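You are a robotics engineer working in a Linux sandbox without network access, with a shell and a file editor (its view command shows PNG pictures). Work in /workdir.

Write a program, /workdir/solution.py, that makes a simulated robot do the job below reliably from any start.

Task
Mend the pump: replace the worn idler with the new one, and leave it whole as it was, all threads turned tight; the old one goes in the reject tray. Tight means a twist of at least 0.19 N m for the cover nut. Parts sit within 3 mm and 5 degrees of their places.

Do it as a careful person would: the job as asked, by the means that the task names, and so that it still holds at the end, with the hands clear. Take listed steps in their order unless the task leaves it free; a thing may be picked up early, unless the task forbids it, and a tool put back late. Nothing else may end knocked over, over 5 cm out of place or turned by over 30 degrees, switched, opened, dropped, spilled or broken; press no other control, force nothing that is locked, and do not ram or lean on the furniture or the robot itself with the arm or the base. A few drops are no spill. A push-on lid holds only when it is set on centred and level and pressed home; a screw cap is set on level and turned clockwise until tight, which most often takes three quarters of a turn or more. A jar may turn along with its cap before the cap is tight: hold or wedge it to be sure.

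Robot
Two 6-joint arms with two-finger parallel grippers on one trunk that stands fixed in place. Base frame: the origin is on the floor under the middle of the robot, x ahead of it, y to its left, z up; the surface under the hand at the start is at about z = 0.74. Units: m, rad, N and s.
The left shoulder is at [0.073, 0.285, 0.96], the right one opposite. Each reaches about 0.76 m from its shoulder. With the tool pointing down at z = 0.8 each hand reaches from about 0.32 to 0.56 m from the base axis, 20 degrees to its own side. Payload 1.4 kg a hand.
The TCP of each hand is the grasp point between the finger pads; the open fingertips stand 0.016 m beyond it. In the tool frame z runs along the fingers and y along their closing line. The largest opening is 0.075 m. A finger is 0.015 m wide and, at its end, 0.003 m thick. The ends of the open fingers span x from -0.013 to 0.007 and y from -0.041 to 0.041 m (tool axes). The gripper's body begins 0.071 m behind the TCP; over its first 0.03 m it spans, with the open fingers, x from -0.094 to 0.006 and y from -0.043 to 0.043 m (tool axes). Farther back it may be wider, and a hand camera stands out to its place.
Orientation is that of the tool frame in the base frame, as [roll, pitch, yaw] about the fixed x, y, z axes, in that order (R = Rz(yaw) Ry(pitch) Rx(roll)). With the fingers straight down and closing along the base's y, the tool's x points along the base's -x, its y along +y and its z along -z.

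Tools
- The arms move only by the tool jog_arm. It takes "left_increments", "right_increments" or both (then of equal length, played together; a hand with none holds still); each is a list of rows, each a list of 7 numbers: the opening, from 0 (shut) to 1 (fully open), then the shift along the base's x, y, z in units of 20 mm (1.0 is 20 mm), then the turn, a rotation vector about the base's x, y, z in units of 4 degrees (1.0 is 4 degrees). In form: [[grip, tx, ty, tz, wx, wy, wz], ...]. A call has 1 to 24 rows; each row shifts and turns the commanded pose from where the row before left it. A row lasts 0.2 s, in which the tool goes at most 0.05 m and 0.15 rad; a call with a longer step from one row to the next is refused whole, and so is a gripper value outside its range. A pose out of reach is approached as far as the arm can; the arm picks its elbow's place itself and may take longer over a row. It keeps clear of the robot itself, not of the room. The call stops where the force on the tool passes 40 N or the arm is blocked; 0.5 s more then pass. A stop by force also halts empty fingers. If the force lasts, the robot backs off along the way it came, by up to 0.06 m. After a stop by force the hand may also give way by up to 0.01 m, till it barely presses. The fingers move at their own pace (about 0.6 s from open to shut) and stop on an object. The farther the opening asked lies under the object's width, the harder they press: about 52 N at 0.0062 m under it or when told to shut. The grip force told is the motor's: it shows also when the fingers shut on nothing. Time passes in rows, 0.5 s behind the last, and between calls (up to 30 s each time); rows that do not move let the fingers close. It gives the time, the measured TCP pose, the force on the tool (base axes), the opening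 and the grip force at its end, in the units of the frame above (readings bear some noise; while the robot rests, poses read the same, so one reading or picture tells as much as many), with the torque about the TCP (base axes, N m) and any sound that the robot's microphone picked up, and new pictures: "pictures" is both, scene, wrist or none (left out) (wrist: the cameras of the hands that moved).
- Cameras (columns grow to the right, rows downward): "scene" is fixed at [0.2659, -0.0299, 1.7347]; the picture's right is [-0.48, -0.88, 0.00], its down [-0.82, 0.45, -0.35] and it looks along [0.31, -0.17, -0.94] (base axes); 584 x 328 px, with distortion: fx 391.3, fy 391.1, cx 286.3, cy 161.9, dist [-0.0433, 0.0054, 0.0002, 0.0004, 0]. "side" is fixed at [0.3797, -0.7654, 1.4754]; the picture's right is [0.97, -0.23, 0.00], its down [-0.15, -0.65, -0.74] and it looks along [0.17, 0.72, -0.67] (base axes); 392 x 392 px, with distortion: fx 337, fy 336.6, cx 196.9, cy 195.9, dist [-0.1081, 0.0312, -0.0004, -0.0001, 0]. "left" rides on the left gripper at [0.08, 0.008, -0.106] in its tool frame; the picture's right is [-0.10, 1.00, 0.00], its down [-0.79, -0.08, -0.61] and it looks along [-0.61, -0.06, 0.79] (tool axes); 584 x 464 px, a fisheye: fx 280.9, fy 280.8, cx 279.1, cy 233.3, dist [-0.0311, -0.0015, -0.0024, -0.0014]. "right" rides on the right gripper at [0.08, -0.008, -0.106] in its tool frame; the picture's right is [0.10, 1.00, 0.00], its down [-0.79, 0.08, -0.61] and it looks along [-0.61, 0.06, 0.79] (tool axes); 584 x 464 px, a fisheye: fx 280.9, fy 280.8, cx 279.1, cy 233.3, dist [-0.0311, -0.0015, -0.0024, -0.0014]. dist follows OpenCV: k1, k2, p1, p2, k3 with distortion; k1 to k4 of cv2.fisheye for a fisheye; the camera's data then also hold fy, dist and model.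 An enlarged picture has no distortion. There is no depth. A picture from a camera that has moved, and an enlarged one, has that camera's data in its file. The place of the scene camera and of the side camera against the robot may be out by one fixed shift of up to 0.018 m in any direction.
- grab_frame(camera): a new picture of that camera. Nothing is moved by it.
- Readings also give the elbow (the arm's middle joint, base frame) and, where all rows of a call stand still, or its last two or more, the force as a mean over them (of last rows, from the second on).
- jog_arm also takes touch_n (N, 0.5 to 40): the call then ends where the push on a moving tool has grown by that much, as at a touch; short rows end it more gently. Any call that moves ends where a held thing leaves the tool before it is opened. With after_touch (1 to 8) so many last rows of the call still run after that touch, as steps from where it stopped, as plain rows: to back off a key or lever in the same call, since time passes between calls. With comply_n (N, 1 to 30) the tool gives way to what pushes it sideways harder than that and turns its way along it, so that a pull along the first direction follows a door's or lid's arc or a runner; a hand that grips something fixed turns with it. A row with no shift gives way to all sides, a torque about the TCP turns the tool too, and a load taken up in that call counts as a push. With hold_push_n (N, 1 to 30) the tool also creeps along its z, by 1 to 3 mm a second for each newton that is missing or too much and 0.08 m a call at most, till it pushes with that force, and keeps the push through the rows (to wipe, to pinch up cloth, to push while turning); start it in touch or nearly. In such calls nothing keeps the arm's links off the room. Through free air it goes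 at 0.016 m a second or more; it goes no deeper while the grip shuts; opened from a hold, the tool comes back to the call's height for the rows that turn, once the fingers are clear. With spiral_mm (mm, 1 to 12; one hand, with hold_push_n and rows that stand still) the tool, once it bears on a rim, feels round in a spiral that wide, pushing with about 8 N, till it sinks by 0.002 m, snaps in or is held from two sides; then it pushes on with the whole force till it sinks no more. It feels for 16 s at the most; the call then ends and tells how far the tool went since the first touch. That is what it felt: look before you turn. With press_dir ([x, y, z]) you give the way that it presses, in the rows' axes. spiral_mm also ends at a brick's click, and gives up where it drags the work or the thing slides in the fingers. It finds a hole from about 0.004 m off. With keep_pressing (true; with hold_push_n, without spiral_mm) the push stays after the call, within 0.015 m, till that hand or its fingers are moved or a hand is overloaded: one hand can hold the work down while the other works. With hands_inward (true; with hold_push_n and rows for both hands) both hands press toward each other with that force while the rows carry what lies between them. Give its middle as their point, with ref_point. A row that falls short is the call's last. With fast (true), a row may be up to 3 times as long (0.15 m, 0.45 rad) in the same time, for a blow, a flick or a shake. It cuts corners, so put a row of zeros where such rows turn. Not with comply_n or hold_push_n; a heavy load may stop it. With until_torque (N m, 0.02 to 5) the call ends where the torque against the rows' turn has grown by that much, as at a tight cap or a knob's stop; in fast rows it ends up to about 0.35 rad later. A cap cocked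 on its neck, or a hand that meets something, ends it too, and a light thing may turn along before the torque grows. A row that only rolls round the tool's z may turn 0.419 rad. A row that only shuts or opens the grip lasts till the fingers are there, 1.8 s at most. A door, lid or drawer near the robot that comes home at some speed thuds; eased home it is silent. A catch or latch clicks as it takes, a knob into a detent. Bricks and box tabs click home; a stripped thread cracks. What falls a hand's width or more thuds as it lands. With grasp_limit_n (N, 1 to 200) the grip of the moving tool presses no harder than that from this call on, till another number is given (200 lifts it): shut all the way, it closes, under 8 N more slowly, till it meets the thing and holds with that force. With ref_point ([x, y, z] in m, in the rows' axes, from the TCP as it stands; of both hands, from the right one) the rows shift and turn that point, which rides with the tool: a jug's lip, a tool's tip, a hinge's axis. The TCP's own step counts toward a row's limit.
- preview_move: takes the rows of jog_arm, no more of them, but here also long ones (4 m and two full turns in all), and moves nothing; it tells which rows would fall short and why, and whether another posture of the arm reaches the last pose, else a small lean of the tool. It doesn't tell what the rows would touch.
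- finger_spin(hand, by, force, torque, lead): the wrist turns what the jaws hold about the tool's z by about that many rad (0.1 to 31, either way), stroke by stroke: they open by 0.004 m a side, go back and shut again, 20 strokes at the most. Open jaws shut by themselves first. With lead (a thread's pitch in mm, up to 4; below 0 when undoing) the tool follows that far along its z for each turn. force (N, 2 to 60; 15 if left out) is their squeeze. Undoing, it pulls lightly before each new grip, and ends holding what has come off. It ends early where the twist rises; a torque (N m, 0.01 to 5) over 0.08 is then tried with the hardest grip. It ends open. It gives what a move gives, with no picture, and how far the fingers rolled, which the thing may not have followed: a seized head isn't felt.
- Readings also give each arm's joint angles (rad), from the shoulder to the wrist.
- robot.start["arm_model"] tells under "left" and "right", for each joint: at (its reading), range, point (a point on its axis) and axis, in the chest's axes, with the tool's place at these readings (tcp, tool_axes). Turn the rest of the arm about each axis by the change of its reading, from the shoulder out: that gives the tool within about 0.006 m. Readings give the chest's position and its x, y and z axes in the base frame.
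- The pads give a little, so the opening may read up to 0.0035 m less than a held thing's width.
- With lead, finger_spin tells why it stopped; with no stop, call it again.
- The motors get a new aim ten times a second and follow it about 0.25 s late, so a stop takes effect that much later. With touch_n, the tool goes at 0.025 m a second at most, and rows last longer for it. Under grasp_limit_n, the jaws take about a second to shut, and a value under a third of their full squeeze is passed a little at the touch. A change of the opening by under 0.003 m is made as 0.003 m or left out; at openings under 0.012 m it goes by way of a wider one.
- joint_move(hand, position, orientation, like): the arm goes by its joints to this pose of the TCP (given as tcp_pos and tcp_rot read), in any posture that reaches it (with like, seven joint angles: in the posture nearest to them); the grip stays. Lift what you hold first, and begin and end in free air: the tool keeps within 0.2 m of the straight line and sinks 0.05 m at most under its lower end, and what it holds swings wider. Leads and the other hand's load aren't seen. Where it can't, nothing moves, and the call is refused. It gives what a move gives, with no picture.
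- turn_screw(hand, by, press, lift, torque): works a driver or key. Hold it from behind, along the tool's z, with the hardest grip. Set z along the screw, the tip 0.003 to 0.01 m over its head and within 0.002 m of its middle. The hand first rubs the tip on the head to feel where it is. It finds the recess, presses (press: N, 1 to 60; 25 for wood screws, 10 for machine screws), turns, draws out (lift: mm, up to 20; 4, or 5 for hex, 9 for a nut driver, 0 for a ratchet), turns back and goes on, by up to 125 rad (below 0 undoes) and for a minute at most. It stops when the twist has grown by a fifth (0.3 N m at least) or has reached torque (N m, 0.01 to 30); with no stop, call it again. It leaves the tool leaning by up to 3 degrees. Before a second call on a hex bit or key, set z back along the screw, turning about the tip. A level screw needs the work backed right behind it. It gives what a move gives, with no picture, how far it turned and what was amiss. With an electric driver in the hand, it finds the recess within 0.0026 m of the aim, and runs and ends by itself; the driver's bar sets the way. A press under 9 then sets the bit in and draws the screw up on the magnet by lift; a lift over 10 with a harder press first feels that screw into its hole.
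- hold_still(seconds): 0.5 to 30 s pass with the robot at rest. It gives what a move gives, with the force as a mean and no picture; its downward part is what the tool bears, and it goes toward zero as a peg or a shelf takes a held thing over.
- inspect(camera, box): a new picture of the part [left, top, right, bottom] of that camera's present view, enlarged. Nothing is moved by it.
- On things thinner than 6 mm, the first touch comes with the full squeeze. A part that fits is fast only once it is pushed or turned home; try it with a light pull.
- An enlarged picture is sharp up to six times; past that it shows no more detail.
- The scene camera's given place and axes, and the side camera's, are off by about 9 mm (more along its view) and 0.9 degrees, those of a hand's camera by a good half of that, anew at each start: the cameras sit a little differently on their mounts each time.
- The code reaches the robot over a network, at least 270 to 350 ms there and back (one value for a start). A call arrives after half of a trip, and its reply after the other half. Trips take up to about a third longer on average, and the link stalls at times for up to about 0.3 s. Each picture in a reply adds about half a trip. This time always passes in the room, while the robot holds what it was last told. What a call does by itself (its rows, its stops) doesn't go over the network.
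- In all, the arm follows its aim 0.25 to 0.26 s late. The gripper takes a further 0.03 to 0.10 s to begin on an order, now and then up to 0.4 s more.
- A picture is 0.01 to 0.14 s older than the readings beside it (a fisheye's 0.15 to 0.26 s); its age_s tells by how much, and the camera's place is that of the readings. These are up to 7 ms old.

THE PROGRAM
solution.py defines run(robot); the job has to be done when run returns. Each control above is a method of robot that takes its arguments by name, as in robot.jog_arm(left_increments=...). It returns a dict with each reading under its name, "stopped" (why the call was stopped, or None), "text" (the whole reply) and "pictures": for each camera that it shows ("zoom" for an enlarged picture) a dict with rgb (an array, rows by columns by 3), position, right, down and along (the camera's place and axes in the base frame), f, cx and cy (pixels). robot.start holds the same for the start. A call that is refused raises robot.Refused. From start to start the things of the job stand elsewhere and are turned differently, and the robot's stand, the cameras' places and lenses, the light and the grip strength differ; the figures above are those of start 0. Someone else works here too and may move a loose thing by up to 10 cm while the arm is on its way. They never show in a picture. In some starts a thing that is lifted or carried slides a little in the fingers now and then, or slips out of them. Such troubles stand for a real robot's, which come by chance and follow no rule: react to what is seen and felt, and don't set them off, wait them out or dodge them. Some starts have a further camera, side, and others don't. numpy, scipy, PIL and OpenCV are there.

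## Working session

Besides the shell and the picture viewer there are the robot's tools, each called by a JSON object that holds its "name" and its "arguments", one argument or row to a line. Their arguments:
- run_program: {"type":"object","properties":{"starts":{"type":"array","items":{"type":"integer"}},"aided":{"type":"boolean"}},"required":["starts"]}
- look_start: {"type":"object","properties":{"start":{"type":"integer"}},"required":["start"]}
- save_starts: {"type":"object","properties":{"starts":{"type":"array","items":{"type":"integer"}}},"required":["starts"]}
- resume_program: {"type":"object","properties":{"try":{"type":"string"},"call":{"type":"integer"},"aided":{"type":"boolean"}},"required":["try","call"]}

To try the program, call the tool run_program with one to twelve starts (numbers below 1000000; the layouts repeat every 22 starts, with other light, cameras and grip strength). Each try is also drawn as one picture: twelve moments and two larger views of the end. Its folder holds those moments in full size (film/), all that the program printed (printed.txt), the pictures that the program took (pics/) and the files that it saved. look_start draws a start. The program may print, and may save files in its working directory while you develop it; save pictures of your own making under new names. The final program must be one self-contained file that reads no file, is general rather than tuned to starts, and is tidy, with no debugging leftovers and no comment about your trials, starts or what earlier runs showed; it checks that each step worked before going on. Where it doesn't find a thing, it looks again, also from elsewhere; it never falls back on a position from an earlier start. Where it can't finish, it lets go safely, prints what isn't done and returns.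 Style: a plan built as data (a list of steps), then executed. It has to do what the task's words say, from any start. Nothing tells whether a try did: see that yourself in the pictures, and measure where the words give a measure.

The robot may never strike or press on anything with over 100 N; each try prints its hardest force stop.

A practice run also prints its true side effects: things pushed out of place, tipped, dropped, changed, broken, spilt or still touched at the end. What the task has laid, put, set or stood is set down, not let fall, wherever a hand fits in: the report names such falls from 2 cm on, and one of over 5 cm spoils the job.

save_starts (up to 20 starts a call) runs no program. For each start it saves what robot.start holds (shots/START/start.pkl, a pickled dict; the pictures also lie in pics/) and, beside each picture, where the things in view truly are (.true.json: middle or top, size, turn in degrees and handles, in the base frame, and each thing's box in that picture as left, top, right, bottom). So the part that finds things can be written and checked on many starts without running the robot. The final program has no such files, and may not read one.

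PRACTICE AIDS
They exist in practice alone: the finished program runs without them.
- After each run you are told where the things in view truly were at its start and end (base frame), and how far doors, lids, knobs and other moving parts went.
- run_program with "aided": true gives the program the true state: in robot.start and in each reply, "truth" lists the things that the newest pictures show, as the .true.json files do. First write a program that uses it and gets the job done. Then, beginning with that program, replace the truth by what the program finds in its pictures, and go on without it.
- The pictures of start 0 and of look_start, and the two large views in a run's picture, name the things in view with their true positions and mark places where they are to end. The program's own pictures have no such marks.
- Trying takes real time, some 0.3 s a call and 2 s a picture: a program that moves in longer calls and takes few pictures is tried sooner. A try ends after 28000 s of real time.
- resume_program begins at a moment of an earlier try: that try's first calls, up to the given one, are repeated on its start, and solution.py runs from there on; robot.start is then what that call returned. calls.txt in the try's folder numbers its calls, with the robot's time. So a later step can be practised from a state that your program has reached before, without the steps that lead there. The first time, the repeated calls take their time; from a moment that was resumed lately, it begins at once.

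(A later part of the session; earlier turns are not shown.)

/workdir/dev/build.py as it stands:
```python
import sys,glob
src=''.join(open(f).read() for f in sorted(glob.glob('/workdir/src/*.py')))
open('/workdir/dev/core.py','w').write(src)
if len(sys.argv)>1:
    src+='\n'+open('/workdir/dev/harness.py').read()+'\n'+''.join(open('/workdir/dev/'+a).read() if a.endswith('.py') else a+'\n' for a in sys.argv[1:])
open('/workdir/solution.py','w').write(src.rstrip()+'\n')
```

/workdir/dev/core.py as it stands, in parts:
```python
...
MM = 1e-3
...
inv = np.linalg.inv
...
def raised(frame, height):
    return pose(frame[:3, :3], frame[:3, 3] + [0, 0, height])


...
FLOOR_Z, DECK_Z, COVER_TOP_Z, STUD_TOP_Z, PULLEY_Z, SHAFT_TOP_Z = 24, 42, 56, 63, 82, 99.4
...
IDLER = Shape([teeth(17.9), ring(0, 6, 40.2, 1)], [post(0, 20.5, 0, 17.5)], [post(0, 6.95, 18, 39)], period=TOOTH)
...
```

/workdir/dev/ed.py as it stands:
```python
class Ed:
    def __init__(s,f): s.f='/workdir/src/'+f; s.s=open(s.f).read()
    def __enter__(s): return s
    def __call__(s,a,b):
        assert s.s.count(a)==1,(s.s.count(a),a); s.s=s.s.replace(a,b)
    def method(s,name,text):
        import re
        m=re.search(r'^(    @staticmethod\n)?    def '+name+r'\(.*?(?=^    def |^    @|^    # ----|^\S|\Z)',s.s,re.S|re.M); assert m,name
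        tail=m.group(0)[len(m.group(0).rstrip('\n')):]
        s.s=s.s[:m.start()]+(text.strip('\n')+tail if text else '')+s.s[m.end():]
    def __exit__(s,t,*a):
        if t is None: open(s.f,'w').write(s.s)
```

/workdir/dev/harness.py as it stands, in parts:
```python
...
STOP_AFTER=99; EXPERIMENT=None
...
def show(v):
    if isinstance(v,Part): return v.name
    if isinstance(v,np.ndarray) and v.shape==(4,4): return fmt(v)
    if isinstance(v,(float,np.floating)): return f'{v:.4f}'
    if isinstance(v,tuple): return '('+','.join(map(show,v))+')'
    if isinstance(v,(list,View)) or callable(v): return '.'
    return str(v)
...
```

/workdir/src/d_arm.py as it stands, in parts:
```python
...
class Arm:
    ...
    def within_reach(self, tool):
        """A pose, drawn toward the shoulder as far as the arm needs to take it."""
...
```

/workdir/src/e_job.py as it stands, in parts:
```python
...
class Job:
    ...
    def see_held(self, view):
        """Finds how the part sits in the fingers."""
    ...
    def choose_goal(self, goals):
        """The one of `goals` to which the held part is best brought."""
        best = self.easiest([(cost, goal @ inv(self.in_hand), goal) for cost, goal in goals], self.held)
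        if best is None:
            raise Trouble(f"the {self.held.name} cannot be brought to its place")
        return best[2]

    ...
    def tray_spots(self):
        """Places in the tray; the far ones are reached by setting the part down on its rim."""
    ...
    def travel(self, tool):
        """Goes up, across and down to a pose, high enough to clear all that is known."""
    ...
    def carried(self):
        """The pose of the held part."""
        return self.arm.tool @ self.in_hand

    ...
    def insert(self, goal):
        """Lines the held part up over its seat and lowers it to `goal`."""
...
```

```bash
cd /workdir; cat > dev/pr.sh <<'E'
#!/bin/bash
# pr.sh RUN from to : print steps compactly
sed -n "/===== $2 /,/===== ${3:-99} /p" /workdir/runs/$1/printed.txt | sed -e 's/(right hand): the force on the tool changed by as much as was asked.*/TOUCH/' -e 's/stops so far: [0-9]*, the hardest at [0-9]* N//' -e 's/  */ /2g' | cut -c1-${W:-200} | grep -v '^ *> regrip\|^    ~\|^  File\|^ *\^'
E
chmod +x dev/pr.sh; dev/pr.sh 013_start9 3 | head -24; echo ------; dev/pr.sh 013_start8 7 | head -40; echo -----; dev/pr.sh 013_start2 9 | head -64
```

```text
===== 3 park ('pulley',) #17 t33.1 cpu12
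= choose_grip(pulley, .) -> [ 1.04 -3.89 17.93] yaw-75.0 lean10.0
> take(pulley, [ 1.04 -3.89 17.93] yaw-75.0 lean10.0) #17 t33.1
  see #19 0.85/994 jump [ 1.13 -1.31 -1.97] r[-0.23 0.04 -0.23] tool [-17.53 -5.11 134.57] yaw-74.9 lean10.1
  > steer(pulley, ., 0.0030) #19 t39.5
    see #21 0.84/985 jump [-1.1 -0.32 0.27] r[-0.05 0.04 -0.01] tool [-19.45 -4.18 125.87] yaw-75.6 lean9.8
  > steer(pulley, ., 0.0012) #21 t43.2
    see #23 0.85/938 jump [-1.1 -0.88 -0.92] r[-0.12 -0.15 0.13] tool [-17.77 -6.3 99.43] yaw-75.1 lean9.5
    see #25 0.85/938 jump [ 0.15 0.02 -0.64] r[-0.08 -0.02 0.05] tool [-16.39 -5.15 100.91] yaw-74.9 lean9.6
    see #27 0.86/963 jump [ 1. -0.07 0.22] r[ 0.03 -0.14 -0.15] tool [-16.73 -4.64 103.7 ] yaw-75.0 lean9.8
  #29 {'grasp_limit_n': 45} t59.1 F[3.9, 2.2, 1.4] M[0.02, 0.03, 0.01] w0.0507 g42.6 
> lift() #29 t59.1
  #30 {'touch_n': 25} t61.5 F[-1.0, -0.5, -1.1] M[0.03, -0.05, -0.01] w0.0513 g0.8 
= choose_goal(.) -> [ 5. -145. 0.] r[ 0. 0. 15.]
> set_down([ 5. -145. 0.] r[ 0. 0. 15.]) #30 t61.5
  #31 {} t63.5 F[-3.5, -1.3, -0.8] M[-0.01, -0.01, -0.02] w0.0 g25.6 stopped in row 1 (right hand): the held thing left the tool; the commanded pose is now the measured one
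Looking again: the pulley left the fingers.
> find(pulley) #31 t63.5
  > overlook(0.3733) #31 t63.5
    see #33 0.74/625 0.74/625 jump [0.68 1.22 0.86] r[ 0.68 0.21 -0.3 ] tool [ 20.87 -133.5 198.61] yaw-69.2 lean2.9
  = overlook(0.3733) -> .
  examine #35 pulley False 0.14/49 0.15/52 guess [219.6 144. 0. ] -> 
  examine #36 pulley False 0.15/51 0.15/52 guess [138. 348. 0.] -> 
  examine #37 pulley False 0.15/50 0.14/49 guess [-154.8 234. 0. ] -> 
------
===== 7 park ('second nut',) #293 t597.9 cpu57
= choose_goal(.) -> [ 65. -130. 0.] r[ 0. 0. -15.]
> set_down([ 65. -130. 0.] r[ 0. 0. -15.]) #293 t597.9
  #294 {} t603.0 F[-0.3, 0.5, 0.8] M[0.04, 0.01, 0.03] w0.0 g0.1 heard: thud | stopped in row 20 (right hand): the held thing left the tool; the commanded pose is now the measured one
Looking again: the second nut left the fingers.
> find(second nut) #294 t603.0
  > overlook(0.1402) #294 t603.0
    see #296 0.89/742 jump [-0.35 -1.31 1.37] r[ 0.9 0.46 -0.22] tool [ 55.47 -53.6 202.7 ] yaw-81.9 lean1.9
  = overlook(0.1402) -> .
  examine #298 second nut True 0.67/99 0.69/102 guess [ 80.4 -168. 0. ] -> [ 80. -167.03 -6.3 ] r[ 0. 0. -0.]
= choose_grip(second nut, .) -> [ 2.01 -3.49 23.43] yaw-60.0 lean10.0
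> take(second nut, [ 2.01 -3.49 23.43] yaw-60.0 lean10.0) #298 t606.3
  examine #300 second nut True 0.54/78 0.56/81 guess [ 80. -167.03 -6.3 ] -> [ 79.64 -165.21 -12.64] r[ 0. 0. -0.]
  > steer(second nut, ., 0.0030) #300 t613.5
    examine #302 second nut False 0.49/71 0.49/71 guess [ 79.64 -165.21 -12.64] -> 
Looking again: the second nut has been moved.
> find(second nut) #302 t616.4
  > overlook(0.1073) #302 t616.4
    see #304 0.88/729 jump [-1.68 -0.34 0.2 ] r[ 0. -0.04 0.2 ] tool [ 65.13 -49.59 200.22] yaw-83.4 lean1.5
  = overlook(0.1073) -> .
  examine #306 second nut True 0.67/98 0.66/97 guess [ 80.4 -168. 0. ] -> [ 80.08 -167.02 -6.19] r[ 0. 0. -0.]
= choose_grip(second nut, .) -> [ 2.01 -3.49 23.43] yaw-60.0 lean10.0
> take(second nut, [ 2.01 -3.49 23.43] yaw-60.0 lean10.0) #306 t621.3
  examine #308 second nut True 0.58/84 0.59/86 guess [ 80.08 -167.02 -6.19] -> [ 77.09 -165.5 -11.51] r[ 0. 0. -0.]
  > steer(second nut, ., 0.0030) #308 t628.5
    examine #310 second nut True 0.51/74 0.51/74 guess [ 77.09 -165.5 -11.51] -> [ 78.79 -166.4 -11.95] r[ 0. 0. -0.]
    examine #312 second nut True 0.52/76 0.37/54 guess [ 78.79 -166.4 -11.95] -> [ 78.92 -166.33 -11.78] r[ 0. 0. -0.]
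  > steer(second nut, ., 0.0012) #312 t634.5
    examine #314 second nut True 0.51/74 0.45/66 guess [ 78.92 -166.33 -11.78] -> [ 78.48 -166.78 -11.43] r[ 0. 0. -0.]
  #316 {'grasp_limit_n': 35} t641.2 F[-0.4, 0.7, 8.2] M[-0.04, 0.0, 0.03] w0.0255 g5.9 | stopped in row 1 (right hand): the force on the tool passed its limit at 40 N (the readings are from after the 
> lift() #316 t641.2
  #317 {'touch_n': 25} t642.9 F[0.2, 0.1, -0.8] M[0.04, -0.03, 0.02] w0.0248 g30.5 
= choose_goal(.) -> [ 110. -100. 0.] r[ 0. 0. -30.]
> set_down([ 110. -100. 0.] r[ 0. 0. -30.]) #317 t642.9
  #319 {'touch_n': 6} t649.5 F[-0.1, 1.3, 1.1] M[0.02, 0.02, 0.01] w0.0248 g30.4 
  #320 {'touch_n': 6} t651.5 F[-1.5, 0.0, 0.3] M[0.0, -0.02, 0.01] w0.0248 g30.6 | stopped in row 6 TOUCH
  examine #323 second nut False 0.40/58 0.32/46 guess [ 110. -100. 0.] -> 
Looking again: the second nut has been moved.
> find(second nut) #323 t654.6
  > overlook(-0.0212) #323 t654.6
-----
===== 9 discard ('worn idler',) #304 t617.2 cpu58
= choose_grip(worn idler, .) -> [ 5.24 -1.4 37.6 ] yaw-15.0 lean20.0
> take(worn idler, [ 5.24 -1.4 37.6 ] yaw-15.0 lean20.0) #304 t617.2
  see #306 0.93/709 jump [ 1.71 -0.11 -0.1 ] r[ 0.06 -0.2 -0.08] tool [ 26.39 -0.44 101.11] yaw-1.0 lean19.3
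  > steer(worn idler, ., 0.0030) #306 t626.4
    see #308 0.88/670 jump [-0.2 -0.17 -0.21] r[-0.1 0.02 0.13] tool [20.23 -3.91 89. ] yaw0.2 lean20.9
    see #310 0.91/660 jump [-0.23 -0.06 -0.47] r[-0.04 -0.01 0.16] tool [23.28 0.53 88.2 ] yaw0.3 lean20.0
  > steer(worn idler, ., 0.0012) #310 t632.9
    see #312 0.96/583 jump [ 0.1 0.39 -0.49] r[-0.01 0.07 0.14] tool [23.74 -0.09 64.26] yaw0.1 lean19.9
  #314 {'grasp_limit_n': 45} t639.9 F[-4.2, -1.3, -0.2] M[0.01, -0.02, 0.02] w0.0133 g46.9 
> lift() #314 t639.9
  #315 {'touch_n': 25} t642.1 F[0.4, 0.4, -2.9] M[0.01, 0.03, 0.05] w0.0133 g46.2 
= choose_goal(.) -> [-239.86 22.37 11.3 ] r[ 4.62 9. -29.92]
examine #317 tray True 0.65/174 0.68/185 guess [-261.84 21.55 3.66] -> [-276.87 32.18 8.19] r[0. 0. 2.82]
= choose_goal(.) -> [-276.87 32.18 19.37] r[ 9.18 18.02 -29.69]
> set_down([-276.87 32.18 19.37] r[ 9.18 18.02 -29.69]) #317 t648.5
  #319 {'touch_n': 6} t656.2 F[-1.9, -3.1, -0.4] M[-0.03, 0.07, 0.01] w0.0133 g46.4 
  #320 {'touch_n': 6} t657.9 F[-0.4, -0.6, 1.9] M[-0.09, 0.02, 0.0] w0.0133 g46.6 stopped in row 4 TOUCH
  examine #323 worn idler True 0.76/132 0.77/133 guess [-276.87 32.18 12.36] -> [-277.84 31.47 12.45] r[ 0. 0. -28.53]
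===== 10 read_drive () #323 t661.0 cpu66
see #325 0.89/739 jump [-0.38 -0.48 -0.56] r[ 0.17 -0.21 -0.15] tool [ 13.71 -2.86 113.68] yaw-45.9 lean9.2
drive [-18. 0. 24.] r[0. 0. 0.]
===== 11 fit ('new idler',) #325 t666.6 cpu66
= choose_grip(new idler, .) -> [ 2.01 -3.49 38.43] yaw-60.0 lean10.0
> take(new idler, [ 2.01 -3.49 38.43] yaw-60.0 lean10.0) #325 t666.6
  examine #327 new idler True 0.84/149 0.84/150 guess [-46.34 -85.28 -1.34] -> [-45.43 -85.89 -0.02] r[0. 0. 3.9]
  > steer(new idler, ., 0.0030) #327 t671.1
    examine #329 new idler True 0.84/150 0.85/151 guess [-45.43 -85.89 -0.02] -> [-44.32 -86.31 0.01] r[0. 0. 3.82]
  > steer(new idler, ., 0.0012) #329 t674.2
    examine #331 new idler True 0.82/135 0.82/135 guess [-44.32 -86.31 0.01] -> [-44.87 -85.88 -0.27] r[0. 0. 3.97]
    examine #333 new idler True 0.82/140 0.82/139 guess [-44.87 -85.88 -0.27] -> [-44.95 -86.25 -0.36] r[0. 0. 3.91]
  #335 {'grasp_limit_n': 45} t684.2 F[1.8, 1.1, 5.2] M[0.03, 0.15, -0.05] w0.0133 g46.8 
> lift() #335 t684.2
  #336 {'touch_n': 25} t685.8 F[-0.7, 1.0, -3.9] M[0.03, 0.02, -0.06] w0.0133 g46.4 
= choose_goal(.) -> [18. 0. 24.] r[ -0. -0. -105.]
> insert([18. 0. 24.] r[ -0. -0. -105.]) #336 t685.8
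  see #339 0.88/98 0.90/683 jump [-3.23 1.62 0.12] r[ 0.37 -0. 0.18] carried [15.94 -1.24 64.47] r[ -1.11 -0.47 -104.08] hand [ 1.55 -0.01 36.9 ]
  > steer(new idler, ., 0.0006) #339 t693.1
    see #341 0.87/73 0.91/683 jump [-1.33 0.28 -0.44] r[ 0.09 -0.06 0.04] carried [15.36 2.91 45.91] r[ -0.26 0.3 -105.09] hand [ 2.13 0.13 36.26]
    see #343 0.88/78 0.90/670 jump [-0.07 -0.06 -0.25] r[-0.17 0.02 -0.06] carried [18.23 -0.52 45.03] r[ 0.16 -0.32 -105.19] hand [ 2.19 -0.09 36.23]
    see #345 0.89/75 0.90/677 jump [ 0.09 -0.36 -0.17] r[-0.1 -0.06 0.03] carried [17.52 1.24 45.33] r[ -0.24 0.39 -104.54] hand [ 2.4 0.07 36.08]
    see #347 0.85/74 0.90/674 jump [ 0.49 -0.07 0.28] r[-0.03 0.07 0.03] carried [18.6 -0.05 45.49] r[ -0.17 -0.06 -105.01] hand [ 2.26 -0.01 36.21]
  #348 {'touch_n': 7} t710.4 F[1.9, 1.5, 4.4] M[0.12, 0.07, -0.01] w0.0133 g46.8 stopped in row 10 TOUCH
  see #349 0.86/73 0.86/638 jump [ 0.45 0.22 -0.06] r[ 0. -0.09 0.07] carried [17.18 -0.51 25.09] r[ 0.62 -0.34 -105.76] hand [ 3.31 -0.27 34.65]
  #350 {'hold_push_n': 7, 'spiral_mm': 3, 'press_dir': [0, 0, -1]} t728.3 F[-2.7, -3.3, 3.3] M[0.04, 0.05, 0.02] w0.0133 g46.4 the right tool went since the first touch: [-0.0003, 0.0, -0.0002]
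  see #351 0.90/77 0.88/647 jump [1.33 0.96 0.56] r[ 0.1 -0.06 -0.1 ] carried [16.81 -0.66 25.84] r[ 1.57 -0.04 -105.86] hand [ 3.8 -0.44 33.74]
  #352 {'touch_n': 10} t731.0 F[0.5, -1.5, 4.6] M[0.06, 0.13, -0.01] w0.0133 g46.5 stopped in row 3 TOUCH
  see #353 0.89/76 0.88/647 jump [-0.18 -0.58 -0.67] r[-0.06 -0.08 0.09] carried [16.79 -0.78 25.83] r[ 1.46 -0.23 -105.81] hand [ 3.92 -0.59 33.75]
  #354 {'hold_push_n': 10, 'spiral_mm': 3, 'press_dir': [0, 0, -1]} t749.1 F[3.3, -1.5, 8.3] M[0.08, 0.16, 0.1] w0.0133 g46.3 the right tool went since the first touch: [-0.0004, 0.0002, 0.0002]
  see #355 0.91/78 0.88/638 jump [0.72 0.55 0.13] r[ 0.07 -0.07 -0.01] carried [16.84 -0.95 26.1 ] r[ 2.37 -0.28 -106.49] hand [ 3.93 -0.6 33.6 ]
  #356 {'touch_n': 14} t751.4 F[1.7, -2.7, 21.5] M[0.1, 0.4, 0.03] w0.0133 g46.1 
  see #357 0.95/83 0.88/633 jump [0.12 0.43 1.83] r[ 0.06 0.03 -0.14] carried [16.48 -0.96 26.23] r[ 2.12 -0.02 -106.51] hand [ 4.29 -0.58 33.35]
  #358 {'hold_push_n': 14, 'spiral_mm': 3, 'press_dir': [0, 0, -1]} t769.3 F[0.0, -2.0, 5.5] M[0.01, 0.12, 0.03] w0.0133 g46.4 the right tool went since the first touch: [-0.0004, -0.0003, 0.0002]
  see #359 0.91/82 0.88/623 jump [-0.48 0.43 -1.94] r[-0.05 -0.04 0.11] carried [16.16 -1. 26.56] r[ 2.03 1.08 -105.93] hand [ 4.58 -0.58 33.06]
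  see #361 0.80/70 0.90/638 jump [ 0.03 -0.54 -2.09] r[-0.36 0.03 0.04] carried [15.61 -1.61 38.85] r[ 0.28 1.7 -105.53] hand [ 5.25 -0.32 33.49]
  > steer(new idler, ., 0.0006) #361 t772.3
    see #363 0.89/102 0.90/665 jump [-2.75 -2.43 1.51] r[-0.29 0.23 0.36] carried [ 17.37 -10.98 51.68] r[ -1.43 -1.99 -104.59] hand [ 2.61 -0.23 35.91]
    see #365 0.90/77 0.90/670 jump [ 0.04 -0.15 -0.23] r[-0.12 0.03 0.1 ] carried [17.83 -0.36 45.31] r[ -0.31 -0.2 -104.26] hand [ 2.74 -0.11 36.06]
  #366 {'touch_n': 7} t783.0 F[-3.4, -0.1, -0.2] M[0.04, 0.01, -0.01] w0.0133 g46.3 stopped in row 10 TOUCH
  see #367 0.85/73 0.88/649 jump [-0.42 0.16 0.1 ] r[ 0.04 -0.11 0.11] carried [17.16 -0.7 25.42] r[ 0.73 -1.01 -105.11] hand [ 3.94 -0.63 34.19]
  #368 {'hold_push_n': 7, 'spiral_mm': 3, 'press_dir': [0, 0, -1]} t801.6 F[-3.1, -2.9, 3.6] M[0.04, 0.04, 0.01] w0.0133 g45.8 the right tool went since the first touch: [-0.0005, 0.0001, 0.0001]
  see #369 0.91/78 0.89/650 jump [2.53 1.1 0.41] r[-0.02 -0.03 -0.26] carried [16.73 -0.97 25.88] r[ 1.67 -0.61 -105.38] hand [ 4.25 -0.48 33.69]
  #370 {'touch_n': 10} t804.3 F[-0.1, -0.6, 4.5] M[0.07, 0.03, -0.04] w0.0133 g46.8 stopped in row 3 TOUCH
  see #371 0.88/75 0.88/643 jump [-0.18 -0.17 -0.29] r[-0.09 -0.1 -0.08] carried [16.7 -0.98 26.12] r[ 1.94 -0.68 -105.83] hand [ 4.16 -0.53 33.52]
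```

```bash
cd /workdir
python3 - <<'E'
import sys; sys.path.insert(0,'/workdir/dev')
from ed import Ed
with Ed('e_job.py') as e:
    e('''        if self.held:
            self.see_held(view)
''','''        if self.held and (self.held.shape is not IDLER or self.carried()[2, 3] > DECK_Z * MM):
            self.see_held(view)
''')
    e('''                if self.carried()[2, 3] < goal[2, 3] + 1 * MM:
''','''                if self.carried()[2, 3] < goal[2, 3] + 2 * MM:
''')
    e('''self.travel(raised(self.choose_goal(self.tray_spots()), 50 * MM) @ inv(self.in_hand))''','''self.travel(self.arm.within_reach(raised(self.choose_goal(self.tray_spots()), 40 * MM) @ inv(self.in_hand)))''')
with Ed('d_arm.py') as e:
    e("angles[2] - 0.3,","angles[2] - 0.45,")
E
python3 dev/build.py "RESUME='013_start2/state_325.pkl'"; python3 dev/show.py 013_start8 3 584 298 300 308 314 323 327
```

```text
(no output)
```

{"name": "resume_program", "arguments": {
  "try": "runs/013_start2",
  "call": 325,
  "aided": true
}}

```text
start 2: the program ran to its end; ended at 1423 s after 364 calls; force stops 0; side effects: pump pulley is still touched; picture: runs/014_start2/film.png
truly, at the start (base frame, m): driving gear middle [0.47, -0.082, 0.801], turned -90.0 degrees; idler middle [0.385, -0.055, 0.76], turned -116.0 degrees; pump cover middle [0.47, -0.1, 0.792], turned -90.0 degrees; pump pulley middle [0.47, -0.082, 0.83], turned -90.0 degrees; cover nut middle [0.47, -0.042, 0.806], turned -90.0 degrees; cover nut middle [0.47, -0.158, 0.806], turned -90.0 degrees; worn idler middle [0.471, -0.119, 0.784], turned 75.0 degrees; pump scrap top [0.495, 0.17, 0.744], turned -87.0 degrees; reject tray middle [0.495, 0.17, 0.754], turned -87.0 degrees; safety goggles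 middle [0.625, -0.36, 0.777], turned -102.0 degrees
truly, at the end (base frame, m): driving gear middle [0.47, -0.082, 0.801], turned -90.0 degrees; idler middle [0.47, -0.118, 0.784], turned 134.0 degrees; pump cover middle [0.47, -0.1, 0.792], turned -90.0 degrees; pump pulley middle [0.471, -0.082, 0.853], turned -91.0 degrees; cover nut middle [0.47, -0.042, 0.806], turned -107.0 degrees; cover nut middle [0.47, -0.158, 0.806], turned 72.0 degrees; worn idler middle [0.503, 0.176, 0.764], turned 33.0 degrees; pump scrap top [0.495, 0.17, 0.744], turned -87.0 degrees; reject tray middle [0.495, 0.17, 0.754], turned -87.0 degrees; safety goggles middle [0.625, -0.36, 0.777], turned -102.0 degrees; rubber mallet middle [0.655, 0.23, 0.769], turned -86.0 degrees; leaflet middle [0.848, -0.145, 0.873], turned -94.0 degrees
([-18.   0.  82.] r[0. 0. 0.]) #669 t1383.2
  see #671 0.88/244 0.87/774 jump [-0.39 -1.42  1.55] r[ 0.09 -0.    0.23] carried [-16.71   0.31 120.03] r[ 1.65 -0.26  3.21] hand [-1.62 -0.09 17.34]
  > steer(pulley, ., 0.0006) #671 t1387.4
    see #673 0.89/247 0.87/701 jump [-1.63 -0.88 -0.  ] r[-0.11  0.15  0.39] carried [-20.36  -3.15 104.26] r[-1.29  0.64  3.52] hand [-1.53 -0.06 17.36]
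    see #675 0.87/244 0.88/689 jump [-0.41 -0.98 -0.49] r[ 0.01 -0.09  0.11] carried [-18.12  -1.11 100.74] r[ -0.38  -0.28 -12.55] hand [-1.56 -0.08 17.36]
    see #677 0.85/235 0.88/692 jump [ 0.75  0.57 -1.3 ] r[-0.46 -0.11 -0.06] carried [-17.06  -0.91  99.33] r[-0.8   0.37  4.66] hand [-1.52 -0.06 17.21]
    see #679 0.82/231 0.89/726 jump [ 0.01 -0.26  0.61] r[ 0.16 -0.04  0.13] carried [-18.5    0.66 104.35] r[ 0.25 -0.2   8.96] hand [-1.52 -0.04 17.3 ]
    see #681 0.89/247 0.89/743 jump [-0.07 -0.22  0.58] r[ 0.02 -0.13 -0.04] carried [-17.75   0.93 105.9 ] r[ 0.06  0.09 -0.26] hand [-1.55 -0.02 17.34]
    see #683 0.90/248 0.88/685 jump [ 0.64 -0.33 -1.01] r[-0.06 -0.12 -0.03] carried [-17.39  -1.38 100.58] r[ 0.11 -0.33 -9.68] hand [-1.57 -0.06 17.37]
    see #685 0.86/236 0.88/702 jump [ 0.7   0.56 -0.49] r[-0.17 -0.08 -0.06] carried [-16.73  -0.14 101.89] r[-0.59  0.21 -1.43] hand [-1.55  0.03 17.3 ]
    see #687 0.82/228 0.88/707 jump [-0.61 -0.62 -0.28] r[-0.12 -0.    0.16] carried [-18.    -0.98 102.93] r[-0.45  0.   11.8 ] hand [-1.59 -0.   17.35]
    see #689 0.91/250 0.87/724 jump [-0.18 -0.05  0.63] r[ 0.06 -0.02  0.07] carried [-18.25   0.65 105.76] r[ 0.51 -0.52 -7.61] hand [-1.56 -0.03 17.37]
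Traceback (most recent call last):
  File "solution.py", line 1450, in run
    job.carry_out(*step); save_state(job,index+1)
    ~~~~~~~~~~~~~^^^^^^^
  File "solution.py", line 1348, in carry_out
    return action(self, *(self.parts[name] for name in names))
  File "solution.py", line 1305, in fit
    self.insert(goal)
    ~~~~~~~~~~~^^^^^^
  File "solution.py", line 1414, in g
    try: r=f(job,*a,**k)
           ~^^^^^^^^^^^^
  File "solution.py", line 1154, in insert
    self.steer(part, lambda: over(part.entry + 4 * MM), 0.6 * MM)
    ~~~~~~~~~~^^^^^^^^^^^^^^^^^^^^^^^^^^^^^^^^^^^^^^^^^^^^^^^^^^^
  File "solution.py", line 1414, in g
    try: r=f(job,*a,**k)
           ~^^^^^^^^^^^^
  File "solution.py", line 1071, in steer
    raise Trouble(f"the hand does not come to rest at the {part.name}")
<run_path>.Trouble: the hand does not come to rest at the pulley
```

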